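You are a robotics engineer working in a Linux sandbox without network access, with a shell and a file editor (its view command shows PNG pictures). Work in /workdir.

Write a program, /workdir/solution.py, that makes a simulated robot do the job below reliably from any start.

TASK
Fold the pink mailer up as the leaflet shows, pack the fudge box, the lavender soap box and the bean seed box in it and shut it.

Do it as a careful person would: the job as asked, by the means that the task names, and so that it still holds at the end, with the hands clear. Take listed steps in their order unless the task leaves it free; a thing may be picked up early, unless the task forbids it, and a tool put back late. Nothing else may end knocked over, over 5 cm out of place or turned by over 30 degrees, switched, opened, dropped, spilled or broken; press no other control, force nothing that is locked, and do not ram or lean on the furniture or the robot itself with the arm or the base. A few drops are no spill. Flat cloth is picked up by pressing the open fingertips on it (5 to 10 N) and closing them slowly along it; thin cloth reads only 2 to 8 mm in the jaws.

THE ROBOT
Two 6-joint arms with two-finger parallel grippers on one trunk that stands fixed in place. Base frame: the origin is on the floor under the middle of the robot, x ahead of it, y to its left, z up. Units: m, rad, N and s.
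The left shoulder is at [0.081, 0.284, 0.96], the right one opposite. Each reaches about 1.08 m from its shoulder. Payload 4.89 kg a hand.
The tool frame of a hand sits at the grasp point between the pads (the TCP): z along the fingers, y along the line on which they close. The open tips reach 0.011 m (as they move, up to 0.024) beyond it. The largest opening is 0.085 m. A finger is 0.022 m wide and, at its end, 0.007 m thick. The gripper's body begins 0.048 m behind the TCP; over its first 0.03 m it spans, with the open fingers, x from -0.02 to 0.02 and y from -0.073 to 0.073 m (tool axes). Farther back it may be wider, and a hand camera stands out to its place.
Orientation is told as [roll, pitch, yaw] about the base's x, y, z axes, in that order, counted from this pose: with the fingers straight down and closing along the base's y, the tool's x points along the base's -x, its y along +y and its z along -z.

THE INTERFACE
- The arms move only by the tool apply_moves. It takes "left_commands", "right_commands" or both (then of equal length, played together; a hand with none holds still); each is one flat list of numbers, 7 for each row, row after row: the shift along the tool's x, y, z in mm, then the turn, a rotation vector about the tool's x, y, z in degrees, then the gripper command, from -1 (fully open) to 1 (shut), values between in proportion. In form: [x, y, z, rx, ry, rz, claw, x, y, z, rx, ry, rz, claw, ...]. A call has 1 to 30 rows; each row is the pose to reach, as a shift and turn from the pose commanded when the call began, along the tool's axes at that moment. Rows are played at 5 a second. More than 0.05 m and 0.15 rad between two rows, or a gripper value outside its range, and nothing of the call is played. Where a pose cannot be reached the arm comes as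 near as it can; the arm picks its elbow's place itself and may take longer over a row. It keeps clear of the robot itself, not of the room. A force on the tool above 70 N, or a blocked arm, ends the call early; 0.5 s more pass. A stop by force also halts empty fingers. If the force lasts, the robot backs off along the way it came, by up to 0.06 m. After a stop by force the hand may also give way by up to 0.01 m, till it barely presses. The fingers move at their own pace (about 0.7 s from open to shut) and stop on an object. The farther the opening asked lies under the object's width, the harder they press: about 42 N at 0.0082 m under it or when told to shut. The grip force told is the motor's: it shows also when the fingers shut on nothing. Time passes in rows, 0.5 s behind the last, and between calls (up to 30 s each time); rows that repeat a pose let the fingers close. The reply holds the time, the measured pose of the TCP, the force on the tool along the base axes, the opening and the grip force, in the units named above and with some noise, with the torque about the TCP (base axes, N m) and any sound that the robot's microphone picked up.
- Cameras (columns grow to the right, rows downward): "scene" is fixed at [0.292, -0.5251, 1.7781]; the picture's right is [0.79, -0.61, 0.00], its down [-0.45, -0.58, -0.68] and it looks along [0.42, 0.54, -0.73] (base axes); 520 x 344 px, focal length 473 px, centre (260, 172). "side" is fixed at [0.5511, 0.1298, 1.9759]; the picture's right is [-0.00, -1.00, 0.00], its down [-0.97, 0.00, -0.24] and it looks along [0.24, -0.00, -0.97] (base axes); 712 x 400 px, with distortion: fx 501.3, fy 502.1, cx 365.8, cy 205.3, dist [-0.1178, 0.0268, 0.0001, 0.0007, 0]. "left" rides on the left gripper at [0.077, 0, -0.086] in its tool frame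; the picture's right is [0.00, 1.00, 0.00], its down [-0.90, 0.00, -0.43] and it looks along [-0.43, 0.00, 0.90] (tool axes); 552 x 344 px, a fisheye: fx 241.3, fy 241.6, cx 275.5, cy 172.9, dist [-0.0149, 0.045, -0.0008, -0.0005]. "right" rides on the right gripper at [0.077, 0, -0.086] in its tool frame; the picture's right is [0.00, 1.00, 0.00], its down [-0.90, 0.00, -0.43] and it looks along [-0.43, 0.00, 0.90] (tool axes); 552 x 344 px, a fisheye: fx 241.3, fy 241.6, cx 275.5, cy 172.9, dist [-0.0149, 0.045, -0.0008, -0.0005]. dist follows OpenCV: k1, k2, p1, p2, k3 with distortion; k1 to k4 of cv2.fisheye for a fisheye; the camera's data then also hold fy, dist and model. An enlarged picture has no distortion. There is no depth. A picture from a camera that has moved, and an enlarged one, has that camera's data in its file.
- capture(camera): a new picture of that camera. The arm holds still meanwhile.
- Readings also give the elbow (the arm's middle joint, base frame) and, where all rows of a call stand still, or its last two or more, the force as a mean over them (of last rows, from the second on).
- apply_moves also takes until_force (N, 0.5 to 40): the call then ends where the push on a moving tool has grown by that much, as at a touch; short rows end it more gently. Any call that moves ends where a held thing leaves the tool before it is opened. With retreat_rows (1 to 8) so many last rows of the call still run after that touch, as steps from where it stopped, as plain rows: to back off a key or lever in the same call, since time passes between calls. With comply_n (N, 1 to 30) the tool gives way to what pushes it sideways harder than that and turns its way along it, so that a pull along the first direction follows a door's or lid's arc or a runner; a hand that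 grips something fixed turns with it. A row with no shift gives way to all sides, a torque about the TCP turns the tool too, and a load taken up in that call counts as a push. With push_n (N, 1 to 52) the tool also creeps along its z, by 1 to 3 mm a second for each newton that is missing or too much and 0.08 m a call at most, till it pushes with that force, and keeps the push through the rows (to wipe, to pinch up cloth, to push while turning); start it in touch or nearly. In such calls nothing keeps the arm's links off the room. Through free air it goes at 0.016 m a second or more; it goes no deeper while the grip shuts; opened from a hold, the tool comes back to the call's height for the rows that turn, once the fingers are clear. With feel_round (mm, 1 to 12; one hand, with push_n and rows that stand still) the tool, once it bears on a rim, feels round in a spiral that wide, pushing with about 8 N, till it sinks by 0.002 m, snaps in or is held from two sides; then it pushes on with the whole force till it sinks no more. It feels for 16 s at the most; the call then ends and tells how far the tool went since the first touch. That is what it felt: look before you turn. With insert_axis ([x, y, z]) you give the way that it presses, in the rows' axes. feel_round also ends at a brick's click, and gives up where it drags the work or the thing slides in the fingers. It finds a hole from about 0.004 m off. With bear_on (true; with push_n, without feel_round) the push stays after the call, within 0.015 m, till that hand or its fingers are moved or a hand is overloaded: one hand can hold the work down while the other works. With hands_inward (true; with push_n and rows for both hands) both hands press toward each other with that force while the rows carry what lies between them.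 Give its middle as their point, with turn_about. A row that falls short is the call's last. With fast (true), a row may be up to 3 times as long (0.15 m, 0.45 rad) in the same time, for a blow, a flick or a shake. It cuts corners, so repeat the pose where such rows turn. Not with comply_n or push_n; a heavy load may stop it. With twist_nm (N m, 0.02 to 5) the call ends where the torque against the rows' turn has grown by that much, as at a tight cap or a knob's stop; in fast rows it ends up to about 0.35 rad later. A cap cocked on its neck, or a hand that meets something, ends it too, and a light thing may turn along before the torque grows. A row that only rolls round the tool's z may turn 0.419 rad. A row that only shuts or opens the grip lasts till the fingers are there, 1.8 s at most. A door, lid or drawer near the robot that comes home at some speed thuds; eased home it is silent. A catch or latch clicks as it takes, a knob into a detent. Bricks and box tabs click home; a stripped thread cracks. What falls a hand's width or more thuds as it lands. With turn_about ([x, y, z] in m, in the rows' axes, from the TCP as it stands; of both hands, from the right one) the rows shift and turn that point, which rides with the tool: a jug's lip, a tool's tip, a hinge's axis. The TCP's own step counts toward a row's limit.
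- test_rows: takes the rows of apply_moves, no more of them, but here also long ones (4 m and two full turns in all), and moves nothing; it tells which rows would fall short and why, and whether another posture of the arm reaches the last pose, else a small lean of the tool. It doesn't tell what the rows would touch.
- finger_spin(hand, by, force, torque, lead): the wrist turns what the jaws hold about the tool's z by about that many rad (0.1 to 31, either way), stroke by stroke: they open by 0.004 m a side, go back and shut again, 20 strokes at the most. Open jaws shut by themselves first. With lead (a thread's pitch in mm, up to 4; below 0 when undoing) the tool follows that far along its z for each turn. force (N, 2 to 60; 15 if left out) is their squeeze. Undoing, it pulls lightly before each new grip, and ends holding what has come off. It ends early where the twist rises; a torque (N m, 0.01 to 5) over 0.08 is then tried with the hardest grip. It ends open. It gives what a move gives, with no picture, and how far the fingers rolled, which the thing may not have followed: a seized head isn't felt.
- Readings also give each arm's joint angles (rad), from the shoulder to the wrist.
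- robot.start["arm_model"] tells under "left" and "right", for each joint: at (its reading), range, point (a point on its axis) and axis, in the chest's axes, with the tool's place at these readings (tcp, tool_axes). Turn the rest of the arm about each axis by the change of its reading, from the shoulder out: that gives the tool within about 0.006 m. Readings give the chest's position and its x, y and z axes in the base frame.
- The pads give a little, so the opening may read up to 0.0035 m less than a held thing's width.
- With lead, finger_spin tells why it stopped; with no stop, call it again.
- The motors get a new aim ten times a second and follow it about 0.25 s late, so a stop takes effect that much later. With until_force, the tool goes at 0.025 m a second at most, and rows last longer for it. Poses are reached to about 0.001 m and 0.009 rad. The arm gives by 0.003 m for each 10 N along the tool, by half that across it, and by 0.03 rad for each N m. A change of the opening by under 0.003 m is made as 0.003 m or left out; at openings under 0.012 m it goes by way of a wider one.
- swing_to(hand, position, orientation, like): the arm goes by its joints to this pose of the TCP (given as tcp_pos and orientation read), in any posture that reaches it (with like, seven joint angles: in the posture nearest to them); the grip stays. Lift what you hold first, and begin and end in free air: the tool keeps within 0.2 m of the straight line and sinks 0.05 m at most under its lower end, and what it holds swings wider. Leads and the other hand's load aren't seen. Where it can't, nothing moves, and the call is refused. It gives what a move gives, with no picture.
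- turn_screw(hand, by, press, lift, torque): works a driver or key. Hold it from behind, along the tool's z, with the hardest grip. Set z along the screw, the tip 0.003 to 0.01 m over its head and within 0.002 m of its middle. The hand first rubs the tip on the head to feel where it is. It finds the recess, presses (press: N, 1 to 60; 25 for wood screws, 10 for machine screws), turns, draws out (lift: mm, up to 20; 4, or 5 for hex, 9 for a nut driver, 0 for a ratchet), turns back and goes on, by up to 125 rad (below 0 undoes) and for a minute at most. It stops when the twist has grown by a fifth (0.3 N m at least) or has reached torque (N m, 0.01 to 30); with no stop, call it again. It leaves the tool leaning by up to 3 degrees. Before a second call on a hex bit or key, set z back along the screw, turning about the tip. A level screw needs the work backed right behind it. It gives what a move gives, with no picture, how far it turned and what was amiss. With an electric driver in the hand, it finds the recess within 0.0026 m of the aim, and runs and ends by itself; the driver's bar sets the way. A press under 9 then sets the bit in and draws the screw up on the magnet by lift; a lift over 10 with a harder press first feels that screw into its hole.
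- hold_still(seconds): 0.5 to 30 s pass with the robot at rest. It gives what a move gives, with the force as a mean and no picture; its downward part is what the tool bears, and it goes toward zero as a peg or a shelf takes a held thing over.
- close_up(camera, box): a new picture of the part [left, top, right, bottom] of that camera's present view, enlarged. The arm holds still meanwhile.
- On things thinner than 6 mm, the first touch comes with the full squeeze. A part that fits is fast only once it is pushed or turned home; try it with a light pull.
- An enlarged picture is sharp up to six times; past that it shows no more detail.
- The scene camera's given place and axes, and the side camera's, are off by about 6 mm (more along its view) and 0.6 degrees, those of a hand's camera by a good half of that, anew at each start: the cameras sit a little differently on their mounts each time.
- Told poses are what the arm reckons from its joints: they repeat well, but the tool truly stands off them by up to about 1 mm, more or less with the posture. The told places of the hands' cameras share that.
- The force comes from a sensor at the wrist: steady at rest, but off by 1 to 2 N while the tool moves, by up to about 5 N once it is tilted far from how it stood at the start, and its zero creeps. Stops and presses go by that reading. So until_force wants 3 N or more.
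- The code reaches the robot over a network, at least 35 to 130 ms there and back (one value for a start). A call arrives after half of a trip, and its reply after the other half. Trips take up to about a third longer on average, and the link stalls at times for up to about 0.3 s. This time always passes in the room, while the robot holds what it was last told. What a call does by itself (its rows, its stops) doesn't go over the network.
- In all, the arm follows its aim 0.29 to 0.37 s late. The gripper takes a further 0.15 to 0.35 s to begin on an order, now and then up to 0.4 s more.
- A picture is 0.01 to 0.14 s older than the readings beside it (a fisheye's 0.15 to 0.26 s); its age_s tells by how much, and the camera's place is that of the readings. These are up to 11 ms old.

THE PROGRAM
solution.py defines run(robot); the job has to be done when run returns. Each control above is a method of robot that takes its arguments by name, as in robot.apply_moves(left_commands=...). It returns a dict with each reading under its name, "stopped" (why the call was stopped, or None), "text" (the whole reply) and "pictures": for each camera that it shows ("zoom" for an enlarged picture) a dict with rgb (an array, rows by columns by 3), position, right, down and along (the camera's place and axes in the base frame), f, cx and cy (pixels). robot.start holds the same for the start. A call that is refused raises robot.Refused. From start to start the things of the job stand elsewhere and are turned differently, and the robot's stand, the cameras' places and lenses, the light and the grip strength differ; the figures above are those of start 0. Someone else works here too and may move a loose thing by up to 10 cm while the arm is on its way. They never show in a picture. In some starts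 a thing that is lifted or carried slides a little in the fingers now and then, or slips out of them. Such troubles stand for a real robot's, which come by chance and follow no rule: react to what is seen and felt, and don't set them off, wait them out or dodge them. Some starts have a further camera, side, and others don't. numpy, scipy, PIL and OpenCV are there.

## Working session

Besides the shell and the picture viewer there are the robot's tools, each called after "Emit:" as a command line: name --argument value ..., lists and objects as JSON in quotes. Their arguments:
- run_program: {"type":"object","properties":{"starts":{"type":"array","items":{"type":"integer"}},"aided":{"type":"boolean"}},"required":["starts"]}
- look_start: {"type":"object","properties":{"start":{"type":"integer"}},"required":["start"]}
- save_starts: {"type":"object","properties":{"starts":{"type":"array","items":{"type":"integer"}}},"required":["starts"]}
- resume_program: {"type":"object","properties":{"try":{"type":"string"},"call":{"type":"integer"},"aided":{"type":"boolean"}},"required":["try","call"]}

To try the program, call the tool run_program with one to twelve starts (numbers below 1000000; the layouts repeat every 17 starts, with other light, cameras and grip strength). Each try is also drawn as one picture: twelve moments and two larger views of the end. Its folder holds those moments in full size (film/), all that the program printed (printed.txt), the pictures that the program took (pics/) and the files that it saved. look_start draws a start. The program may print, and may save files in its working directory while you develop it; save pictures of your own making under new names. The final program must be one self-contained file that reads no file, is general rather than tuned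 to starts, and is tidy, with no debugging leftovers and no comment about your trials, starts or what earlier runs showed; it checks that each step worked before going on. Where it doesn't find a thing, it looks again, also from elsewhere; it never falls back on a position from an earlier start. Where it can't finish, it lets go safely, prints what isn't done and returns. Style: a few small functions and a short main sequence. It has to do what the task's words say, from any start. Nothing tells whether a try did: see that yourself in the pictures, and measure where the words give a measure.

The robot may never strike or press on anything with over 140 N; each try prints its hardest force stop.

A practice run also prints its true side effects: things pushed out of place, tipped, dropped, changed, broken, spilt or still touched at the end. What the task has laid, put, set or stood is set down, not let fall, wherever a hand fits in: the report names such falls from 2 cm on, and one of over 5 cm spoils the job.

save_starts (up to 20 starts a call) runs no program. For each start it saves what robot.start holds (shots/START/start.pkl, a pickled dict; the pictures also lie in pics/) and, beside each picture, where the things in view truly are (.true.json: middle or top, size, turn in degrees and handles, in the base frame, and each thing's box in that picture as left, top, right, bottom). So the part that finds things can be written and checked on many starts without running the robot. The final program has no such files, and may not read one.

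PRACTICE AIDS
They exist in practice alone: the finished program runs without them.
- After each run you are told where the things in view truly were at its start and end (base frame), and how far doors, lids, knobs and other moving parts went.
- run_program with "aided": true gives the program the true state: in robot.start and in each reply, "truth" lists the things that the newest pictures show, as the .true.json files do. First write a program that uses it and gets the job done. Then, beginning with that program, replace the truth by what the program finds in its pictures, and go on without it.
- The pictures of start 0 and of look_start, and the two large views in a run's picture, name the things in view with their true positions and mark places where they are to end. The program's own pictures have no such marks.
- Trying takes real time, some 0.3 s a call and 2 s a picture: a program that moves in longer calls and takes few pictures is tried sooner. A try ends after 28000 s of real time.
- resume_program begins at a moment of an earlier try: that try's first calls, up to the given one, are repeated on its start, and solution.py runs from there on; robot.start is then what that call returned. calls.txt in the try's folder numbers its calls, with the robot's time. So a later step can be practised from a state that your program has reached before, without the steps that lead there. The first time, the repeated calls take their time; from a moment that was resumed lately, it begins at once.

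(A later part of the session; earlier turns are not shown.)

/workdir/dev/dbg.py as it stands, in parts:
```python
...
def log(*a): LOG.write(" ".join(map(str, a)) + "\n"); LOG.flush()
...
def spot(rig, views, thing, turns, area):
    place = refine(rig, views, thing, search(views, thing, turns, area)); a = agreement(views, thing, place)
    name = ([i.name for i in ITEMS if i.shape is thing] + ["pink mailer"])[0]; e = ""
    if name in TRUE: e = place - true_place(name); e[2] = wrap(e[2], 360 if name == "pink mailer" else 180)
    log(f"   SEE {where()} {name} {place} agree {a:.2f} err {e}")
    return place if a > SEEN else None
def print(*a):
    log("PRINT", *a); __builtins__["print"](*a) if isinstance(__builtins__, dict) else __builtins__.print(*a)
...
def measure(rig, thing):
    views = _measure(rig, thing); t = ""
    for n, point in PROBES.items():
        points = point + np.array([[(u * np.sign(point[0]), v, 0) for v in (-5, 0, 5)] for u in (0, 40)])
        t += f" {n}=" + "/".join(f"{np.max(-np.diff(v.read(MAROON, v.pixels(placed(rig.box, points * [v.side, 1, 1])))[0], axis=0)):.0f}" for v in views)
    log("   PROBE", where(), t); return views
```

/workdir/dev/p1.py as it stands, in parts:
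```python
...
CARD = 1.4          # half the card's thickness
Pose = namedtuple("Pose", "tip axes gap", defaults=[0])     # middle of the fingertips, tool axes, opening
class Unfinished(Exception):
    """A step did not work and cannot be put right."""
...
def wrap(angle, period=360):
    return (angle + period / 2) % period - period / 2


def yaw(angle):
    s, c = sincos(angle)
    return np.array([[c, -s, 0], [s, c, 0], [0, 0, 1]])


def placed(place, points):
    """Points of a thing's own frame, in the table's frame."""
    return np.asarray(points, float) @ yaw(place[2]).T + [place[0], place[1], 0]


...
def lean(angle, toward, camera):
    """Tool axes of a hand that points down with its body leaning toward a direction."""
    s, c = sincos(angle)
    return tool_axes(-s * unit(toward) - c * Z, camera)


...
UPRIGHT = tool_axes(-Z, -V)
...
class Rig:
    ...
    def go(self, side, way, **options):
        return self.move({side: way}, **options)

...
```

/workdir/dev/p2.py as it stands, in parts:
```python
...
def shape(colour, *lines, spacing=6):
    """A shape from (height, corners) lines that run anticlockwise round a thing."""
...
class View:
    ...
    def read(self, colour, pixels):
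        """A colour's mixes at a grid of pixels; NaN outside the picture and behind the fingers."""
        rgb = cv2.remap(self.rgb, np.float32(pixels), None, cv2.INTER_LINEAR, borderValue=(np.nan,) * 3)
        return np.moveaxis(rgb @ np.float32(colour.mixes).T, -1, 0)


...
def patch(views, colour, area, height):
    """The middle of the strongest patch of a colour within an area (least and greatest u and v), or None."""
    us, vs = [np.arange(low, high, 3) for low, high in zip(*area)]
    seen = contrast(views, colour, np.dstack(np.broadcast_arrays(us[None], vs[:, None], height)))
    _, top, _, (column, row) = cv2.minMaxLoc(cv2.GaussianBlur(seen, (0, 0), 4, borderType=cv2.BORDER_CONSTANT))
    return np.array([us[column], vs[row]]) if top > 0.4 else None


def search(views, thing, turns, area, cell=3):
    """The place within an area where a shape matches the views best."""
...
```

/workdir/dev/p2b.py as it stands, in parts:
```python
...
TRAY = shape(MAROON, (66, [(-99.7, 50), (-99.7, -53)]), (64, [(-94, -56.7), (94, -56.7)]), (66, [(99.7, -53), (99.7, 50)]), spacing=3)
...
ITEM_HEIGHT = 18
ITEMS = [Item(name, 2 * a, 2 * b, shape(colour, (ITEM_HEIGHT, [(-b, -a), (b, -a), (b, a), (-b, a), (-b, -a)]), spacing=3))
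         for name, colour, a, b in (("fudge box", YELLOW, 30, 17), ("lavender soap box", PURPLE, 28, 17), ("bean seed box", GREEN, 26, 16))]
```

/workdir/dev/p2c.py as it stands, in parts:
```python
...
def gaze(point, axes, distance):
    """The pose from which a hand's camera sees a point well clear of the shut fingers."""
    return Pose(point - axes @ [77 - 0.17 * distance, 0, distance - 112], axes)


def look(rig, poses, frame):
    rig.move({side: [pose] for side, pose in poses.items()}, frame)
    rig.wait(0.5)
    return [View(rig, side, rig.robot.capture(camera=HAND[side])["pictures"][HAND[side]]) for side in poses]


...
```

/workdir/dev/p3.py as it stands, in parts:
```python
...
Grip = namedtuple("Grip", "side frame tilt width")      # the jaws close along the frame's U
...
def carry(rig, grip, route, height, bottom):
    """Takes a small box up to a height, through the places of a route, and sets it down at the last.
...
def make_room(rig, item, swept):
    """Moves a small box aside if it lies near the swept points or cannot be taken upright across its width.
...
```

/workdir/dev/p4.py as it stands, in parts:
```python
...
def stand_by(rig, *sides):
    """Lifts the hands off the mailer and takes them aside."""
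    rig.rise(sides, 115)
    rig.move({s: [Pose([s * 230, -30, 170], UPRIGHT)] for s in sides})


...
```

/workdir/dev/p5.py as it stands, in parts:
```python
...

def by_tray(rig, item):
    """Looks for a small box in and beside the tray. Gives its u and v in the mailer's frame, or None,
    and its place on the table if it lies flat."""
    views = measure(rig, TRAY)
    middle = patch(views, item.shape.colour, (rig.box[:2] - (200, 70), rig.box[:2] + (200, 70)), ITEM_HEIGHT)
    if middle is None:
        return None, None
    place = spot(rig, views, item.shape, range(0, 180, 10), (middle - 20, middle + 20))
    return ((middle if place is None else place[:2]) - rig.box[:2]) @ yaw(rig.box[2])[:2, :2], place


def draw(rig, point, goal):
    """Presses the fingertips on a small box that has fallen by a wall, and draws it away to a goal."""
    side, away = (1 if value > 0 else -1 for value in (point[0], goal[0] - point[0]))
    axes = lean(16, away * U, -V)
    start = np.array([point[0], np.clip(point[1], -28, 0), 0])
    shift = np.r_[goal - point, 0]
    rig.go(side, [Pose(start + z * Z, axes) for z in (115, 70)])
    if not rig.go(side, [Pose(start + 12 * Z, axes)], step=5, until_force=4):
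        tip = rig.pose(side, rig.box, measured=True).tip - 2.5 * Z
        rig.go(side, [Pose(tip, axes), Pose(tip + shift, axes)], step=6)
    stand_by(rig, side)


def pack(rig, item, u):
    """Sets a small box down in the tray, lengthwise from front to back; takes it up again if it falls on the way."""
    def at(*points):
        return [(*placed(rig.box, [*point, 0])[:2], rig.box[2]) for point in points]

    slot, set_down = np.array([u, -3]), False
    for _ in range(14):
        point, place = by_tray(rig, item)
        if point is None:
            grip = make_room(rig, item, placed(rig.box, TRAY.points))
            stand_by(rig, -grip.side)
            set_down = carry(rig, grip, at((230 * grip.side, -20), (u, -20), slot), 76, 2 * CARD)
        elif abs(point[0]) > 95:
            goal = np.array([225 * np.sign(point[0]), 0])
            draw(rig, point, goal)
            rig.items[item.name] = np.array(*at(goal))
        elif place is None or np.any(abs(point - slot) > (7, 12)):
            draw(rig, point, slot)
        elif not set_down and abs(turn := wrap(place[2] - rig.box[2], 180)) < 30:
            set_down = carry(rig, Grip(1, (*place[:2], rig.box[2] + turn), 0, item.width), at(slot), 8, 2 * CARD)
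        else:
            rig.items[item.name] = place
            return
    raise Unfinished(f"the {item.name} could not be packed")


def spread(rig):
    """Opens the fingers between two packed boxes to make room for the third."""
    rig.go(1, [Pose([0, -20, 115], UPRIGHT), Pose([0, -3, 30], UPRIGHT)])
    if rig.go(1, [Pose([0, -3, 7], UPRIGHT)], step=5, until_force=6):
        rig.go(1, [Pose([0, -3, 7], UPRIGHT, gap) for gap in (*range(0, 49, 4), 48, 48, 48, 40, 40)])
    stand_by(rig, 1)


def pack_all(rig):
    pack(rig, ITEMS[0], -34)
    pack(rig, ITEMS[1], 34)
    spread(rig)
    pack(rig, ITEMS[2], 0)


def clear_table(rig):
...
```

```bash
cd /workdir; cat > dev/sub.py <<'E'
def sub(p,*pairs):
    s=open('/workdir/dev/'+p).read()
    for a,b in zip(pairs[::2],pairs[1::2]):
        assert s.count(a)==1,(p,a,s.count(a)); s=s.replace(a,b)
    open('/workdir/dev/'+p,'w').write(s)
def between(p,a,b,new):
    s=open('/workdir/dev/'+p).read(); i=s.index(a); j=s.index(b,i) if b else len(s)
    open('/workdir/dev/'+p,'w').write(s[:i]+new+s[j:])
E
cd dev; python3 - <<'E'
from sub import *
between('p5.py','def by_tray','def draw','''def by_tray(rig, item):
    """The u and v, in the mailer's frame, of a small box that is in the tray or close beside it; else None."""
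    views = measure(rig, TRAY)
    middle = patch(views, item.shape.colour, (rig.box[:2] - (200, 70), rig.box[:2] + (200, 70)), ITEM_HEIGHT)
    return None if middle is None else (middle - rig.box[:2]) @ yaw(rig.box[2])[:2, :2]


def flat_in_tray(rig, item, point):
    """Looks into the tray from above; gives the place of a small box if it lies flat on the bottom near a point."""
    views = look(rig, {1: gaze(np.array([0, -10, 0]), lean(4, -V, -V), 340)}, rig.box)
    middle = placed(rig.box, [*point, 0])[:2]
    raised = item.shape._replace(points=item.shape.points + 2 * CARD * Z)
    return spot(rig, views, raised, range(0, 180, 10), (middle - 15, middle + 15))


''')
between('p5.py','def pack(rig','def spread','''def pack(rig, item, u):
    """Sets a small box down in the tray, lengthwise from front to back; takes it up again if it falls on the way."""
    def at(*points):
        return [(*placed(rig.box, [*point, 0])[:2], rig.box[2]) for point in points]

    slot, set_down = np.array([u, -3]), False
    for _ in range(14):
        point = by_tray(rig, item)
        if point is None:
            grip = make_room(rig, item, placed(rig.box, TRAY.points))
            set_down = carry(rig, grip, at((230 * grip.side, -20), (u, -20), slot), 76, 2 * CARD)
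        elif abs(point[0]) > 95:
            goal = np.array([225 * np.sign(point[0]), 0])
            draw(rig, point, goal)
            rig.items[item.name] = np.array(*at(goal))
        elif np.any(abs(point - slot) > (9, 14)) or (place := flat_in_tray(rig, item, point)) is None:
            draw(rig, point, slot)
        elif not set_down and abs(turn := wrap(place[2] - rig.box[2], 180)) < 30:
            set_down = carry(rig, Grip(1, (*place[:2], rig.box[2] + turn), 0, item.width), at(slot), 8, 2 * CARD)
        else:
            rig.items[item.name] = place
            return
    raise Unfinished(f"the {item.name} could not be packed")


''')
sub('p5.py','''    pack(rig, ITEMS[2], 0)
''','''    pack(rig, ITEMS[2], 0)
    stand_by(rig, 1)
''','''    rig.go(1, [Pose([0, -20, 115], UPRIGHT), Pose([0, -3, 30], UPRIGHT)])''','''    rig.go(1, [Pose([0, -20, 115], UPRIGHT), Pose([0, -3, 30], UPRIGHT)])''')
sub('dbg.py','if i.shape is thing]','if i.shape.colour is thing.colour]')
E
cd ..; dev/all dbg.py; sed -n '/^def fold_lid_flaps/,/^def bring_lid/p' dev/p5.py
```

```text
def fold_lid_flaps(rig):
    measure(rig, TRAY)
    make_sure(rig, fold_wings, TRAY, [(122, 58, 122)], "wings")
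    fold_tuck(rig)


def bring_lid_forward(rig):
```

```bash
cd /workdir/dev; python3 - <<'E'
from sub import *
sub('p5.py','''placed(rig.box, TRAY.points))
            set_down''','''placed(rig.box, TRAY.points))
            stand_by(rig, -grip.side)
            set_down''')
E
cd ..; dev/all dbg.py; cat > dev/sm <<'E'
#!/usr/bin/env python3
"""sm <run number>: one summary line per start"""
import re,glob,sys
for f in sorted(glob.glob(f'/workdir/runs/{sys.argv[1]}_*/log.txt'),key=lambda f:int(f.split('start')[1].split('/')[0])):
    L=open(f).read().split('\n'); calls=[l for l in L if l.startswith('#') and ' t=' in l]
    see=[l for l in L if 'SEE' in l]
    odd=[]
    for l in see[4:]:
        a=float(re.search(r'agree ([\d.]+)',l).group(1)); m=re.search(r'err \[(.*)\]',l)
        e=max(abs(float(x)) for x in m.group(1).split()) if m else 0
        if a<0.72 or e>2.6: odd.append(f"{l.split()[1].split(':')[0][:9]}/{l.split()[2][:4]}:{a:.2f},{e:.0f}")
    n=lambda k:sum(l.startswith('STATE '+k+' ') for l in L)
    print(f.split('/')[3][4:],re.search(r't=\d+',calls[-1]).group(0),'slides',n('slide'),'steps',n('raise_back_wall'),n('raise_front_wall'),n('fold_ears'),n('fold_wings'),n('lower_lid'),'draw',n('draw'),
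      'slips',sum('carry' in l and 'LEFT' in l for l in L),' '.join(re.findall(r'\b(?:L|TF)=-?\d+',calls[-1])),' '.join(odd),*[l[:90] for l in L if l.startswith('PRINT')])
E
chmod +x dev/sm
```

```text
(no output)
```

Emit:
run_program --starts '[34,35,36,38,39,42,43,44,45,47,48,50]' --aided true

```text
start 34: the program ran to its end; ended at 740 s after 354 calls; force stops 0; side effects: none; picture: runs/037_start34/film.png
truly, at the start (base frame, m): pink mailer middle [0.796, 0.148, 0.741], turned -77.0 degrees; fudge box middle [0.816, 0.474, 0.749], turned -41.0 degrees; pink mailer inside top [0.8, 0.149, 0.743], turned -77.0 degrees; lavender soap box middle [0.84, -0.193, 0.749], turned -71.0 degrees; bean seed box middle [0.925, -0.216, 0.749], turned 3.0 degrees; pink mailer left front ear middle [0.687, 0.244, 0.741], turned to -0.0 degrees (shut 90.0, open 0.0); pink mailer left inner wall middle [0.75, 0.341, 0.741], turned to 0.0 degrees (shut 90.0, open 0.0); pink mailer left wall top middle [0.758, 0.308, 0.741], turned to 0.0 degrees (shut 90.0, open 0.0); pink mailer left outer wall middle [0.766, 0.274, 0.741], turned to -0.0 degrees (shut 90.0, open 0.0); pink mailer right front ear middle [0.741, 0.013, 0.741], turned to -0.0 degrees (shut 90.0, open 0.0); pink mailer front wall middle [0.713, 0.128, 0.741], turned to 0.0 degrees (shut 90.0, open 0.0); pink mailer left back ear middle [0.85, 0.283, 0.741], turned to 0.0 degrees (shut 90.0, open 0.0); pink mailer right inner wall middle [0.841, -0.046, 0.741], turned to 0.0 degrees (shut 90.0, open 0.0); pink mailer right wall top middle [0.834, -0.013, 0.741], turned to 0.0 degrees (shut 90.0, open 0.0); pink mailer right outer wall middle [0.826, 0.021, 0.741], turned to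 -0.0 degrees (shut 90.0, open 0.0); pink mailer back wall middle [0.879, 0.167, 0.741], turned to -0.0 degrees (shut 90.0, open 0.0)
truly, at the end (base frame, m): pink mailer middle [0.708, 0.015, 0.741], turned -89.0 degrees; fudge box middle [0.707, 0.072, 0.752], turned 2.0 degrees; pink mailer inside top [0.712, 0.015, 0.743], turned -89.0 degrees; lavender soap box middle [0.71, -0.038, 0.752], turned -1.0 degrees; bean seed box middle [0.71, 0.016, 0.752], turned 1.0 degrees; pink mailer right wall top middle [0.71, -0.08, 0.805], turned to 81.0 degrees (shut 90.0, open 0.0); pink mailer left wall top middle [0.706, 0.11, 0.805], turned to 83.2 degrees (shut 90.0, open 0.0); pink mailer right outer wall middle [0.71, -0.084, 0.773], turned to 89.6 degrees (shut 90.0, open 0.0); pink mailer right front ear middle [0.679, -0.081, 0.772], turned to 89.5 degrees (shut 90.0, open 0.0); pink mailer left outer wall middle [0.706, 0.113, 0.773], turned to 89.6 degrees (shut 90.0, open 0.0); pink mailer right inner wall middle [0.71, -0.077, 0.775], turned to 98.3 degrees (shut 90.0, open 0.0); pink mailer left front ear middle [0.675, 0.109, 0.772], turned to 89.5 degrees (shut 90.0, open 0.0); pink mailer right lid wing middle [0.71, -0.068, 0.78], turned to 101.2 degrees (shut 90.0, open 0.0); pink mailer left inner wall middle [0.706, 0.106, 0.774], turned to 96.1 degrees (shut 90.0, open 0.0); pink mailer left lid wing middle [0.707, 0.097, 0.78], turned to 101.6 degrees (shut 90.0, open 0.0); pink mailer right back ear middle [0.739, -0.08, 0.771], turned to 89.5 degrees (shut 90.0, open 0.0)
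truly, parts that move: pink mailer left front ear turns from 90 (shut) to 0 (open) degrees: -0 at the start, -17.5 to 153.2 on the way, 89.5 at the end; pink mailer left inner wall turns from 90 (shut) to 0 (open) degrees: 0 at the start, 0 to 107.4 on the way, 96.1 at the end; pink mailer left wall top turns from 90 (shut) to 0 (open) degrees: 0 at the start, 0 to 99.5 on the way, 83.2 at the end; pink mailer left outer wall turns from 90 (shut) to 0 (open) degrees: -0 at the start, -0 to 90.4 on the way, 89.6 at the end; pink mailer right front ear turns from 90 (shut) to 0 (open) degrees: -0 at the start, -17.5 to 155.6 on the way, 89.5 at the end; pink mailer front wall turns from 90 (shut) to 0 (open) degrees: 0 at the start, -1.1 to 142.7 on the way, 89.2 at the end; pink mailer left back ear turns from 90 (shut) to 0 (open) degrees: 0 at the start, -27.2 to 141.7 on the way, 89.5 at the end; pink mailer right inner wall turns from 90 (shut) to 0 (open) degrees: 0 at the start, 0 to 109.3 on the way, 98.3 at the end

start 35: the program ran to its end; ended at 991 s after 495 calls; force stops 0; side effects: none; picture: runs/037_start35/film.png
truly, at the start (base frame, m): pink mailer middle [0.789, 0.048, 0.741], turned -12.0 degrees; fudge box middle [0.64, 0.233, 0.749], turned 59.0 degrees; pink mailer inside top [0.79, 0.052, 0.743], turned -12.0 degrees; lavender soap box middle [0.636, -0.174, 0.749], turned 110.0 degrees; bean seed box middle [0.854, -0.325, 0.749], turned -14.0 degrees; pink mailer left inner wall middle [0.595, 0.09, 0.741], turned to 0.0 degrees (shut 90.0, open 0.0); pink mailer left wall top middle [0.628, 0.083, 0.741], turned to 0.0 degrees (shut 90.0, open 0.0); pink mailer left back ear middle [0.691, 0.155, 0.741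], turned to 0.0 degrees (shut 90.0, open 0.0); pink mailer left outer wall middle [0.662, 0.076, 0.741], turned to -0.0 degrees (shut 90.0, open 0.0); pink mailer left front ear middle [0.655, -0.009, 0.741], turned to -0.0 degrees (shut 90.0, open 0.0); pink mailer left lid wing middle [0.718, 0.237, 0.741], turned to 0.0 degrees (shut 90.0, open 0.0); pink mailer front wall middle [0.771, -0.035, 0.741], turned to 0.0 degrees (shut 90.0, open 0.0); pink mailer back wall middle [0.808, 0.132, 0.741], turned to -0.0 degrees (shut 90.0, open 0.0); pink mailer right front ear middle [0.887, -0.06, 0.741], turned to -0.0 degrees (shut 90.0, open 0.0); pink mailer lid middle [0.826, 0.213, 0.741], turned to -0.0 degrees (shut 90.0, open 0.0)
truly, at the end (base frame, m): pink mailer middle [0.663, 0.011, 0.741], turned -86.0 degrees; fudge box middle [0.659, 0.066, 0.752], turned 5.0 degrees; pink mailer inside top [0.667, 0.012, 0.743], turned -86.0 degrees; lavender soap box middle [0.668, -0.043, 0.752], turned -177.0 degrees; bean seed box middle [0.665, 0.012, 0.752], turned 3.0 degrees; pink mailer left wall top middle [0.656, 0.106, 0.805], turned to 81.1 degrees (shut 90.0, open 0.0); pink mailer right wall top middle [0.669, -0.084, 0.805], turned to 81.7 degrees (shut 90.0, open 0.0); pink mailer left outer wall middle [0.656, 0.11, 0.773], turned to 89.6 degrees (shut 90.0, open 0.0); pink mailer left front ear middle [0.626, 0.104, 0.772], turned to 89.6 degrees (shut 90.0, open 0.0); pink mailer right outer wall middle [0.669, -0.087, 0.773], turned to 89.6 degrees (shut 90.0, open 0.0); pink mailer right front ear middle [0.639, -0.086, 0.772], turned to 89.5 degrees (shut 90.0, open 0.0); pink mailer left inner wall middle [0.657, 0.103, 0.775], turned to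 98.2 degrees (shut 90.0, open 0.0); pink mailer right inner wall middle [0.669, -0.08, 0.775], turned to 97.6 degrees (shut 90.0, open 0.0); pink mailer left lid wing middle [0.658, 0.094, 0.779], turned to 100.5 degrees (shut 90.0, open 0.0); pink mailer right lid wing middle [0.669, -0.071, 0.779], turned to 101.0 degrees (shut 90.0, open 0.0); pink mailer left back ear middle [0.686, 0.108, 0.771], turned to 89.5 degrees (shut 90.0, open 0.0)
truly, parts that move: pink mailer left inner wall turns from 90 (shut) to 0 (open) degrees: 0 at the start, -0.2 to 109.4 on the way, 98.2 at the end; pink mailer left wall top turns from 90 (shut) to 0 (open) degrees: 0 at the start, -0.2 to 99.6 on the way, 81.1 at the end; pink mailer left back ear turns from 90 (shut) to 0 (open) degrees: 0 at the start, -24.6 to 146.8 on the way, 89.5 at the end; pink mailer left outer wall turns from 90 (shut) to 0 (open) degrees: -0 at the start, -1.1 to 90.4 on the way, 89.6 at the end; pink mailer left front ear turns from 90 (shut) to 0 (open) degrees: -0 at the start, -18.3 to 153.6 on the way, 89.6 at the end; pink mailer left lid wing turns from 90 (shut) to 0 (open) degrees: 0 at the start, 0 to 171.2 on the way, 100.5 at the end; pink mailer front wall turns from 90 (shut) to 0 (open) degrees: 0 at the start, -1.1 to 143 on the way, 89.2 at the end; pink mailer back wall turns from 90 (shut) to 0 (open) degrees: -0 at the start, -0.6 to 145.3 on the way, 91.1 at the end

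start 36: the program ran to its end; ended at 564 s after 267 calls; force stops 0; side effects: none; picture: runs/037_start36/film.png
truly, at the start (base frame, m): pink mailer middle [0.802, 0.104, 0.741], turned 43.0 degrees; fudge box middle [0.764, 0.496, 0.749], turned 164.0 degrees; pink mailer inside top [0.799, 0.107, 0.743], turned 43.0 degrees; lavender soap box middle [0.893, -0.162, 0.749], turned 142.0 degrees; bean seed box middle [0.885, -0.088, 0.749], turned 5.0 degrees; pink mailer left inner wall middle [0.655, -0.031, 0.741], turned to 0.0 degrees (shut 90.0, open 0.0); pink mailer left wall top middle [0.681, -0.008, 0.741], turned to 0.0 degrees (shut 90.0, open 0.0); pink mailer tuck flap middle [0.633, 0.288, 0.741], turned to -0.0 degrees (shut 90.0, open 0.0); pink mailer left outer wall middle [0.706, 0.016, 0.741], turned to -0.0 degrees (shut 90.0, open 0.0); pink mailer left front ear middle [0.772, -0.038, 0.741], turned to -0.0 degrees (shut 90.0, open 0.0); pink mailer left back ear middle [0.658, 0.085, 0.741], turned to 0.0 degrees (shut 90.0, open 0.0); pink mailer lid middle [0.687, 0.229, 0.741], turned to -0.0 degrees (shut 90.0, open 0.0); pink mailer left lid wing middle [0.606, 0.154, 0.741], turned to 0.0 degrees (shut 90.0, open 0.0); pink mailer right lid wing middle [0.769, 0.303, 0.741], turned to 0.0 degrees (shut 90.0, open 0.0); pink mailer back wall middle [0.744, 0.167, 0.741], turned to -0.0 degrees (shut 90.0, open 0.0); pink mailer front wall middle [0.86, 0.041, 0.741], turned to 0.0 degrees (shut 90.0, open 0.0)
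truly, at the end (base frame, m): pink mailer middle [0.601, 0.015, 0.741], turned -90.0 degrees; fudge box middle [0.764, 0.496, 0.749], turned 164.0 degrees; pink mailer inside top [0.605, 0.015, 0.743], turned -90.0 degrees; lavender soap box middle [0.891, -0.32, 0.749], turned 142.0 degrees; bean seed box middle [0.79, -0.339, 0.749], turned 5.0 degrees; pink mailer right lid wing middle [0.661, -0.095, 0.857], turned to 1.0 degrees (shut 90.0, open 0.0); pink mailer left lid wing middle [0.661, 0.126, 0.857], turned to 0.0 degrees (shut 90.0, open 0.0); pink mailer tuck flap middle [0.664, 0.016, 0.937], turned to 1.4 degrees (shut 90.0, open 0.0); pink mailer left front ear middle [0.568, 0.114, 0.773], turned to 81.5 degrees (shut 90.0, open 0.0); pink mailer right front ear middle [0.569, -0.079, 0.773], turned to 91.4 degrees (shut 90.0, open 0.0); pink mailer left inner wall middle [0.601, 0.215, 0.742], turned to -0.1 degrees (shut 90.0, open 0.0); pink mailer right inner wall middle [0.602, -0.184, 0.742], turned to -0.0 degrees (shut 90.0, open 0.0); pink mailer right back ear middle [0.634, -0.081, 0.773], turned to 85.5 degrees (shut 90.0, open 0.0); pink mailer left back ear middle [0.633, 0.112, 0.773], turned to 86.5 degrees (shut 90.0, open 0.0); pink mailer left wall top middle [0.601, 0.18, 0.742], turned to 0.0 degrees (shut 90.0, open 0.0); pink mailer right wall top middle [0.602, -0.149, 0.742], turned to -0.0 degrees (shut 90.0, open 0.0)
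truly, parts that move: pink mailer left inner wall turns from 90 (shut) to 0 (open) degrees: 0 at the start, -0.1 to 0.1 on the way, -0.1 at the end; pink mailer left wall top turns from 90 (shut) to 0 (open) degrees: 0 at the start, -0.2 to 0.1 on the way, 0 at the end; pink mailer tuck flap turns from 90 (shut) to 0 (open) degrees: -0 at the start, -0 to 5.3 on the way, 1.4 at the end; pink mailer left outer wall turns from 90 (shut) to 0 (open) degrees: -0 at the start, -14.5 to 0.1 on the way, 0 at the end; pink mailer left front ear turns from 90 (shut) to 0 (open) degrees: -0 at the start, -17.4 to 151.1 on the way, 81.5 at the end; pink mailer left back ear turns from 90 (shut) to 0 (open) degrees: 0 at the start, -24.8 to 146.5 on the way, 86.5 at the end; pink mailer lid turns from 90 (shut) to 0 (open) degrees: -0 at the start, -11.1 to 9.2 on the way, 1.4 at the end; pink mailer left lid wing turns from 90 (shut) to 0 (open) degrees: 0 at the start, 0 to 0 on the way, 0 at the end
Stopped: the ears would not stay folded. Not done: folding the tray, folding the lid's flaps, packing, shutting the lid.

start 38: the program ran to its end; ended at 714 s after 336 calls; force stops 0; side effects: none; picture: runs/037_start38/film.png
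truly, at the start (base frame, m): pink mailer middle [0.726, 0.084, 0.741], turned -127.0 degrees; fudge box middle [0.909, 0.363, 0.749], turned -40.0 degrees; pink mailer inside top [0.729, 0.081, 0.743], turned -127.0 degrees; lavender soap box middle [0.793, -0.363, 0.749], turned 120.0 degrees; bean seed box middle [0.803, -0.252, 0.749], turned 175.0 degrees; pink mailer front wall middle [0.658, 0.135, 0.741], turned to 0.0 degrees (shut 90.0, open 0.0); pink mailer right inner wall middle [0.606, -0.075, 0.741], turned to 0.0 degrees (shut 90.0, open 0.0); pink mailer right front ear middle [0.588, 0.04, 0.741], turned to -0.0 degrees (shut 90.0, open 0.0); pink mailer right wall top middle [0.627, -0.048, 0.741], turned to 0.0 degrees (shut 90.0, open 0.0); pink mailer left front ear middle [0.731, 0.229, 0.741], turned to -0.0 degrees (shut 90.0, open 0.0); pink mailer right outer wall middle [0.648, -0.02, 0.741], turned to -0.0 degrees (shut 90.0, open 0.0); pink mailer right back ear middle [0.722, -0.062, 0.741], turned to 0.0 degrees (shut 90.0, open 0.0); pink mailer left outer wall middle [0.805, 0.187, 0.741], turned to -0.0 degrees (shut 90.0, open 0.0); pink mailer right lid wing middle [0.795, -0.107, 0.741], turned to 0.0 degrees (shut 90.0, open 0.0); pink mailer left wall top middle [0.826, 0.215, 0.741], turned to 0.0 degrees (shut 90.0, open 0.0)
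truly, at the end (base frame, m): pink mailer middle [0.662, 0.013, 0.741], turned -86.0 degrees; fudge box middle [0.659, 0.069, 0.752], turned 4.0 degrees; pink mailer inside top [0.666, 0.013, 0.743], turned -86.0 degrees; lavender soap box middle [0.667, -0.04, 0.752], turned -178.0 degrees; bean seed box middle [0.663, 0.014, 0.752], turned -177.0 degrees; pink mailer right wall top middle [0.668, -0.082, 0.805], turned to 81.3 degrees (shut 90.0, open 0.0); pink mailer left wall top middle [0.656, 0.108, 0.805], turned to 82.0 degrees (shut 90.0, open 0.0); pink mailer right outer wall middle [0.668, -0.085, 0.773], turned to 89.6 degrees (shut 90.0, open 0.0); pink mailer left outer wall middle [0.656, 0.112, 0.773], turned to 89.6 degrees (shut 90.0, open 0.0); pink mailer right front ear middle [0.637, -0.084, 0.772], turned to 89.5 degrees (shut 90.0, open 0.0); pink mailer left front ear middle [0.625, 0.106, 0.772], turned to 89.5 degrees (shut 90.0, open 0.0); pink mailer right inner wall middle [0.667, -0.078, 0.775], turned to 98.0 degrees (shut 90.0, open 0.0); pink mailer left inner wall middle [0.656, 0.104, 0.774], turned to 97.3 degrees (shut 90.0, open 0.0); pink mailer right lid wing middle [0.668, -0.069, 0.78], turned to 101.3 degrees (shut 90.0, open 0.0); pink mailer left lid wing middle [0.658, 0.096, 0.78], turned to 101.3 degrees (shut 90.0, open 0.0); pink mailer right back ear middle [0.697, -0.08, 0.771], turned to 89.5 degrees (shut 90.0, open 0.0)
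truly, parts that move: pink mailer front wall turns from 90 (shut) to 0 (open) degrees: 0 at the start, -1 to 144.8 on the way, 89.2 at the end; pink mailer right inner wall turns from 90 (shut) to 0 (open) degrees: 0 at the start, 0 to 109.2 on the way, 98 at the end; pink mailer right front ear turns from 90 (shut) to 0 (open) degrees: -0 at the start, -23.3 to 152.8 on the way, 89.5 at the end; pink mailer right wall top turns from 90 (shut) to 0 (open) degrees: 0 at the start, 0 to 95.3 on the way, 81.3 at the end; pink mailer left front ear turns from 90 (shut) to 0 (open) degrees: -0 at the start, -23.3 to 149.9 on the way, 89.5 at the end; pink mailer right outer wall turns from 90 (shut) to 0 (open) degrees: -0 at the start, -0 to 90.4 on the way, 89.6 at the end; pink mailer right back ear turns from 90 (shut) to 0 (open) degrees: 0 at the start, -23 to 146.6 on the way, 89.5 at the end; pink mailer left outer wall turns from 90 (shut) to 0 (open) degrees: -0 at the start, -0 to 90.4 on the way, 89.6 at the end

start 39: the program ran to its end; ended at 732 s after 366 calls; force stops 0; side effects: none; picture: runs/037_start39/film.png
truly, at the start (base frame, m): pink mailer middle [0.744, -0.07, 0.741], turned -80.0 degrees; fudge box middle [0.905, 0.176, 0.749], turned -52.0 degrees; pink mailer inside top [0.748, -0.07, 0.743], turned -80.0 degrees; lavender soap box middle [0.916, -0.317, 0.749], turned 104.0 degrees; bean seed box middle [0.971, -0.228, 0.749], turned -163.0 degrees; pink mailer left inner wall middle [0.708, 0.125, 0.741], turned to 0.0 degrees (shut 90.0, open 0.0); pink mailer left wall top middle [0.714, 0.092, 0.741], turned to 0.0 degrees (shut 90.0, open 0.0); pink mailer left front ear middle [0.64, 0.031, 0.741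], turned to -0.0 degrees (shut 90.0, open 0.0); pink mailer left outer wall middle [0.721, 0.057, 0.741], turned to -0.0 degrees (shut 90.0, open 0.0); pink mailer left back ear middle [0.805, 0.061, 0.741], turned to 0.0 degrees (shut 90.0, open 0.0); pink mailer right inner wall middle [0.78, -0.266, 0.741], turned to 0.0 degrees (shut 90.0, open 0.0); pink mailer right front ear middle [0.682, -0.202, 0.741], turned to -0.0 degrees (shut 90.0, open 0.0); pink mailer right wall top middle [0.773, -0.233, 0.741], turned to 0.0 degrees (shut 90.0, open 0.0); pink mailer front wall middle [0.66, -0.086, 0.741], turned to 0.0 degrees (shut 90.0, open 0.0); pink mailer right outer wall middle [0.767, -0.198, 0.741], turned to -0.0 degrees (shut 90.0, open 0.0); pink mailer left lid wing middle [0.891, 0.068, 0.741], turned to 0.0 degrees (shut 90.0, open 0.0)
truly, at the end (base frame, m): pink mailer middle [0.656, 0.012, 0.741], turned -88.0 degrees; fudge box middle [0.653, 0.065, 0.752], turned 3.0 degrees; pink mailer inside top [0.66, 0.012, 0.743], turned -88.0 degrees; lavender soap box middle [0.659, -0.044, 0.752], turned -179.0 degrees; bean seed box middle [0.657, 0.011, 0.752], turned -178.0 degrees; pink mailer left wall top middle [0.653, 0.107, 0.805], turned to 82.1 degrees (shut 90.0, open 0.0); pink mailer right wall top middle [0.659, -0.083, 0.805], turned to 82.4 degrees (shut 90.0, open 0.0); pink mailer left outer wall middle [0.653, 0.11, 0.773], turned to 89.6 degrees (shut 90.0, open 0.0); pink mailer left front ear middle [0.622, 0.106, 0.772], turned to 89.5 degrees (shut 90.0, open 0.0); pink mailer right outer wall middle [0.66, -0.087, 0.773], turned to 89.6 degrees (shut 90.0, open 0.0); pink mailer left inner wall middle [0.653, 0.103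, 0.774], turned to 97.2 degrees (shut 90.0, open 0.0); pink mailer right front ear middle [0.629, -0.084, 0.772], turned to 89.5 degrees (shut 90.0, open 0.0); pink mailer right inner wall middle [0.659, -0.08, 0.774], turned to 96.9 degrees (shut 90.0, open 0.0); pink mailer left lid wing middle [0.654, 0.094, 0.78], turned to 101.2 degrees (shut 90.0, open 0.0); pink mailer right lid wing middle [0.66, -0.071, 0.78], turned to 100.6 degrees (shut 90.0, open 0.0); pink mailer left back ear middle [0.682, 0.108, 0.771], turned to 89.5 degrees (shut 90.0, open 0.0)
truly, parts that move: pink mailer left inner wall turns from 90 (shut) to 0 (open) degrees: 0 at the start, 0 to 107.9 on the way, 97.2 at the end; pink mailer left wall top turns from 90 (shut) to 0 (open) degrees: 0 at the start, 0 to 98.8 on the way, 82.1 at the end; pink mailer left front ear turns from 90 (shut) to 0 (open) degrees: -0 at the start, -19.2 to 152.4 on the way, 89.5 at the end; pink mailer left outer wall turns from 90 (shut) to 0 (open) degrees: -0 at the start, -0 to 90.4 on the way, 89.6 at the end; pink mailer left back ear turns from 90 (shut) to 0 (open) degrees: 0 at the start, -24.4 to 145.6 on the way, 89.5 at the end; pink mailer right inner wall turns from 90 (shut) to 0 (open) degrees: 0 at the start, 0 to 109.3 on the way, 96.9 at the end; pink mailer right front ear turns from 90 (shut) to 0 (open) degrees: -0 at the start, -19.2 to 153.5 on the way, 89.5 at the end; pink mailer right wall top turns from 90 (shut) to 0 (open) degrees: 0 at the start, 0 to 93.6 on the way, 82.4 at the end

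start 42: the program ran to its end; ended at 862 s after 429 calls; force stops 0; side effects: none; picture: runs/037_start42/film.png
truly, at the start (base frame, m): pink mailer middle [0.778, -0.01, 0.741], turned 137.0 degrees; fudge box middle [0.734, 0.336, 0.749], turned 85.0 degrees; pink mailer inside top [0.775, -0.013, 0.743], turned 137.0 degrees; lavender soap box middle [0.728, -0.367, 0.749], turned 162.0 degrees; bean seed box middle [0.975, -0.235, 0.749], turned -51.0 degrees; pink mailer tuck flap middle [0.608, -0.193, 0.741], turned to -0.0 degrees (shut 90.0, open 0.0); pink mailer right front ear middle [0.749, 0.133, 0.741], turned to -0.0 degrees (shut 90.0, open 0.0); pink mailer right inner wall middle [0.632, 0.126, 0.741], turned to 0.0 degrees (shut 90.0, open 0.0); pink mailer right wall top middle [0.657, 0.102, 0.741], turned to 0.0 degrees (shut 90.0, open 0.0); pink mailer right outer wall middle [0.683, 0.079, 0.741], turned to -0.0 degrees (shut 90.0, open 0.0); pink mailer left lid wing middle [0.743, -0.209, 0.741], turned to 0.0 degrees (shut 90.0, open 0.0); pink mailer lid middle [0.663, -0.134, 0.741], turned to -0.0 degrees (shut 90.0, open 0.0); pink mailer right back ear middle [0.634, 0.009, 0.741], turned to 0.0 degrees (shut 90.0, open 0.0); pink mailer front wall middle [0.836, 0.052, 0.741], turned to 0.0 degrees (shut 90.0, open 0.0); pink mailer right lid wing middle [0.582, -0.059, 0.741], turned to 0.0 degrees (shut 90.0, open 0.0); pink mailer left back ear middle [0.808, -0.152, 0.741], turned to 0.0 degrees (shut 90.0, open 0.0)
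truly, at the end (base frame, m): pink mailer middle [0.707, 0.015, 0.741], turned -88.0 degrees; fudge box middle [0.706, 0.05, 0.752], turned 2.0 degrees; pink mailer inside top [0.711, 0.015, 0.743], turned -88.0 degrees; lavender soap box middle [0.711, -0.273, 0.749], turned 174.0 degrees; bean seed box middle [0.911, -0.321, 0.749], turned -51.0 degrees; pink mailer left lid wing middle [0.76, 0.1, 0.862], turned to 101.3 degrees (shut 90.0, open 0.0); pink mailer left wall top middle [0.703, 0.11, 0.805], turned to 81.4 degrees (shut 90.0, open 0.0); pink mailer right lid wing middle [0.767, -0.065, 0.862], turned to 101.3 degrees (shut 90.0, open 0.0); pink mailer tuck flap middle [0.789, 0.018, 0.922], turned to 61.9 degrees (shut 90.0, open 0.0); pink mailer left outer wall middle [0.703, 0.114, 0.773], turned to 89.6 degrees (shut 90.0, open 0.0); pink mailer right wall top middle [0.711, -0.08, 0.805], turned to 80.9 degrees (shut 90.0, open 0.0); pink mailer left back ear middle [0.734, 0.111, 0.772], turned to 89.5 degrees (shut 90.0, open 0.0); pink mailer left inner wall middle [0.704, 0.106, 0.775], turned to 97.8 degrees (shut 90.0, open 0.0); pink mailer left front ear middle [0.673, 0.109, 0.772], turned to 89.5 degrees (shut 90.0, open 0.0); pink mailer right outer wall middle [0.711, -0.083, 0.773], turned to 89.6 degrees (shut 90.0, open 0.0); pink mailer right front ear middle [0.681, -0.081, 0.772], turned to 89.5 degrees (shut 90.0, open 0.0)
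truly, parts that move: pink mailer tuck flap turns from 90 (shut) to 0 (open) degrees: -0 at the start, -0 to 107.3 on the way, 61.9 at the end; pink mailer right front ear turns from 90 (shut) to 0 (open) degrees: -0 at the start, -20.3 to 154.5 on the way, 89.5 at the end; pink mailer right inner wall turns from 90 (shut) to 0 (open) degrees: 0 at the start, -0.2 to 108.2 on the way, 98.4 at the end; pink mailer right wall top turns from 90 (shut) to 0 (open) degrees: 0 at the start, -0.3 to 98.6 on the way, 80.9 at the end; pink mailer right outer wall turns from 90 (shut) to 0 (open) degrees: -0 at the start, -1.8 to 90.4 on the way, 89.6 at the end; pink mailer left lid wing turns from 90 (shut) to 0 (open) degrees: 0 at the start, 0 to 172 on the way, 101.3 at the end; pink mailer lid turns from 90 (shut) to 0 (open) degrees: -0 at the start, -45 to 9.4 on the way, -24.1 at the end; pink mailer right back ear turns from 90 (shut) to 0 (open) degrees: 0 at the start, -27.4 to 153.8 on the way, 89.5 at the end
Stopped: the lavender soap box is not to be seen. Not done: packing, shutting the lid.

start 43: the program ran to its end; ended at 740 s after 395 calls; force stops 0; side effects: none; picture: runs/037_start43/film.png
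truly, at the start (base frame, m): pink mailer middle [0.746, -0.017, 0.741], turned -111.0 degrees; fudge box middle [0.798, 0.297, 0.749], turned 103.0 degrees; pink mailer inside top [0.749, -0.018, 0.743], turned -111.0 degrees; lavender soap box middle [0.878, -0.399, 0.749], turned -107.0 degrees; bean seed box middle [0.7, -0.398, 0.749], turned -130.0 degrees; pink mailer right inner wall middle [0.674, -0.203, 0.741], turned to 0.0 degrees (shut 90.0, open 0.0); pink mailer right wall top middle [0.686, -0.171, 0.741], turned to 0.0 degrees (shut 90.0, open 0.0); pink mailer right outer wall middle [0.699, -0.138, 0.741], turned to -0.0 degrees (shut 90.0, open 0.0); pink mailer front wall middle [0.666, 0.014, 0.741], turned to 0.0 degrees (shut 90.0, open 0.0); pink mailer left front ear middle [0.71, 0.124, 0.741], turned to -0.0 degrees (shut 90.0, open 0.0); pink mailer right front ear middle [0.624, -0.097, 0.741], turned to -0.0 degrees (shut 90.0, open 0.0); pink mailer right back ear middle [0.781, -0.158, 0.741], turned to 0.0 degrees (shut 90.0, open 0.0); pink mailer left outer wall middle [0.792, 0.104, 0.741], turned to -0.0 degrees (shut 90.0, open 0.0); pink mailer left wall top middle [0.805, 0.137, 0.741], turned to 0.0 degrees (shut 90.0, open 0.0); pink mailer right lid wing middle [0.864, -0.181, 0.741], turned to 0.0 degrees (shut 90.0, open 0.0); pink mailer left inner wall middle [0.817, 0.169, 0.741], turned to 0.0 degrees (shut 90.0, open 0.0)
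truly, at the end (base frame, m): pink mailer middle [0.652, 0.016, 0.741], turned -90.0 degrees; fudge box middle [0.652, 0.05, 0.752], turned -180.0 degrees; pink mailer inside top [0.656, 0.016, 0.743], turned -90.0 degrees; lavender soap box middle [0.878, -0.399, 0.749], turned -107.0 degrees; bean seed box middle [0.7, -0.398, 0.749], turned -130.0 degrees; pink mailer right lid wing middle [0.709, -0.066, 0.862], turned to 101.3 degrees (shut 90.0, open 0.0); pink mailer left lid wing middle [0.708, 0.099, 0.862], turned to 101.2 degrees (shut 90.0, open 0.0); pink mailer right wall top middle [0.653, -0.079, 0.805], turned to 81.3 degrees (shut 90.0, open 0.0); pink mailer left wall top middle [0.652, 0.111, 0.805], turned to 82.6 degrees (shut 90.0, open 0.0); pink mailer tuck flap middle [0.735, 0.017, 0.922], turned to 60.8 degrees (shut 90.0, open 0.0); pink mailer right outer wall middle [0.653, -0.083, 0.773], turned to 89.6 degrees (shut 90.0, open 0.0); pink mailer left outer wall middle [0.652, 0.115, 0.773], turned to 89.6 degrees (shut 90.0, open 0.0); pink mailer right front ear middle [0.623, -0.079, 0.772], turned to 89.5 degrees (shut 90.0, open 0.0); pink mailer right inner wall middle [0.653, -0.075, 0.775], turned to 97.9 degrees (shut 90.0, open 0.0); pink mailer left front ear middle [0.621, 0.111, 0.772], turned to 89.5 degrees (shut 90.0, open 0.0); pink mailer left inner wall middle [0.652, 0.107, 0.774], turned to 96.7 degrees (shut 90.0, open 0.0)
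truly, parts that move: pink mailer right inner wall turns from 90 (shut) to 0 (open) degrees: 0 at the start, 0 to 109.2 on the way, 97.9 at the end; pink mailer right wall top turns from 90 (shut) to 0 (open) degrees: 0 at the start, 0 to 92.9 on the way, 81.3 at the end; pink mailer right outer wall turns from 90 (shut) to 0 (open) degrees: -0 at the start, -0 to 90.4 on the way, 89.6 at the end; pink mailer front wall turns from 90 (shut) to 0 (open) degrees: 0 at the start, -1 to 142.2 on the way, 89.6 at the end; pink mailer left front ear turns from 90 (shut) to 0 (open) degrees: -0 at the start, -16.1 to 151.9 on the way, 89.5 at the end; pink mailer right front ear turns from 90 (shut) to 0 (open) degrees: -0 at the start, -16.1 to 153.7 on the way, 89.5 at the end; pink mailer right back ear turns from 90 (shut) to 0 (open) degrees: 0 at the start, -23.9 to 145.1 on the way, 89.5 at the end; pink mailer left outer wall turns from 90 (shut) to 0 (open) degrees: -0 at the start, -0 to 90.4 on the way, 89.6 at the end
Stopped: the lavender soap box could not be packed. Not done: packing, shutting the lid.

start 44: the program ran to its end; ended at 678 s after 336 calls; force stops 0; side effects: none; picture: runs/037_start44/film.png
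truly, at the start (base frame, m): pink mailer middle [0.731, 0.028, 0.741], turned -87.0 degrees; fudge box middle [0.695, 0.374, 0.749], turned 166.0 degrees; pink mailer inside top [0.735, 0.028, 0.743], turned -87.0 degrees; lavender soap box middle [0.653, -0.233, 0.749], turned 126.0 degrees; bean seed box middle [0.785, -0.421, 0.749], turned -78.0 degrees; pink mailer left inner wall middle [0.721, 0.227, 0.741], turned to 0.0 degrees (shut 90.0, open 0.0); pink mailer left wall top middle [0.722, 0.192, 0.741], turned to 0.0 degrees (shut 90.0, open 0.0); pink mailer left outer wall middle [0.724, 0.158, 0.741], turned to -0.0 degrees (shut 90.0, open 0.0); pink mailer left front ear middle [0.641, 0.142, 0.741], turned to -0.0 degrees (shut 90.0, open 0.0); pink mailer left back ear middle [0.809, 0.151, 0.741], turned to 0.0 degrees (shut 90.0, open 0.0); pink mailer right inner wall middle [0.742, -0.171, 0.741], turned to 0.0 degrees (shut 90.0, open 0.0); pink mailer right wall top middle [0.74, -0.137, 0.741], turned to 0.0 degrees (shut 90.0, open 0.0); pink mailer left lid wing middle [0.895, 0.147, 0.741], turned to 0.0 degrees (shut 90.0, open 0.0); pink mailer front wall middle [0.646, 0.023, 0.741], turned to 0.0 degrees (shut 90.0, open 0.0); pink mailer right outer wall middle [0.738, -0.102, 0.741], turned to -0.0 degrees (shut 90.0, open 0.0); pink mailer right front ear middle [0.654, -0.095, 0.741], turned to -0.0 degrees (shut 90.0, open 0.0)
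truly, at the end (base frame, m): pink mailer middle [0.661, 0.009, 0.741], turned -87.0 degrees; fudge box middle [0.658, 0.065, 0.752], turned -176.0 degrees; pink mailer inside top [0.665, 0.009, 0.743], turned -87.0 degrees; lavender soap box middle [0.666, -0.044, 0.752], turned -179.0 degrees; pink mailer right wall top middle [0.666, -0.086, 0.805], turned to 79.9 degrees (shut 90.0, open 0.0); pink mailer left wall top middle [0.656, 0.104, 0.805], turned to 81.4 degrees (shut 90.0, open 0.0); pink mailer right outer wall middle [0.666, -0.089, 0.773], turned to 89.6 degrees (shut 90.0, open 0.0); pink mailer right front ear middle [0.635, -0.087, 0.772], turned to 89.5 degrees (shut 90.0, open 0.0); pink mailer left outer wall middle [0.656, 0.107, 0.773], turned to 89.6 degrees (shut 90.0, open 0.0); pink mailer left front ear middle [0.626, 0.103, 0.772], turned to 89.5 degrees (shut 90.0, open 0.0); pink mailer right inner wall middle [0.666, -0.082, 0.775], turned to 99.3 degrees (shut 90.0, open 0.0); pink mailer left inner wall middle [0.656, 0.1, 0.775], turned to 97.8 degrees (shut 90.0, open 0.0); pink mailer right lid wing middle [0.666, -0.073, 0.78], turned to 101.2 degrees (shut 90.0, open 0.0); pink mailer left lid wing middle [0.658, 0.091, 0.78], turned to 101.3 degrees (shut 90.0, open 0.0); pink mailer right back ear middle [0.695, -0.084, 0.771], turned to 89.5 degrees (shut 90.0, open 0.0); pink mailer left back ear middle [0.686, 0.106, 0.771], turned to 89.5 degrees (shut 90.0, open 0.0)
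truly, parts that move: pink mailer left inner wall turns from 90 (shut) to 0 (open) degrees: 0 at the start, 0 to 108 on the way, 97.8 at the end; pink mailer left wall top turns from 90 (shut) to 0 (open) degrees: 0 at the start, 0 to 99.5 on the way, 81.4 at the end; pink mailer left outer wall turns from 90 (shut) to 0 (open) degrees: -0 at the start, -0 to 90.4 on the way, 89.6 at the end; pink mailer left front ear turns from 90 (shut) to 0 (open) degrees: -0 at the start, -20.2 to 152.1 on the way, 89.5 at the end; pink mailer left back ear turns from 90 (shut) to 0 (open) degrees: 0 at the start, -25.7 to 144.8 on the way, 89.5 at the end; pink mailer right inner wall turns from 90 (shut) to 0 (open) degrees: 0 at the start, 0 to 109.3 on the way, 99.3 at the end; pink mailer right wall top turns from 90 (shut) to 0 (open) degrees: 0 at the start, 0 to 92.2 on the way, 79.9 at the end; pink mailer left lid wing turns from 90 (shut) to 0 (open) degrees: 0 at the start, 0 to 172 on the way, 101.3 at the end

start 45: the program ran to its end; ended at 732 s after 351 calls; force stops 0; side effects: none; picture: runs/037_start45/film.png
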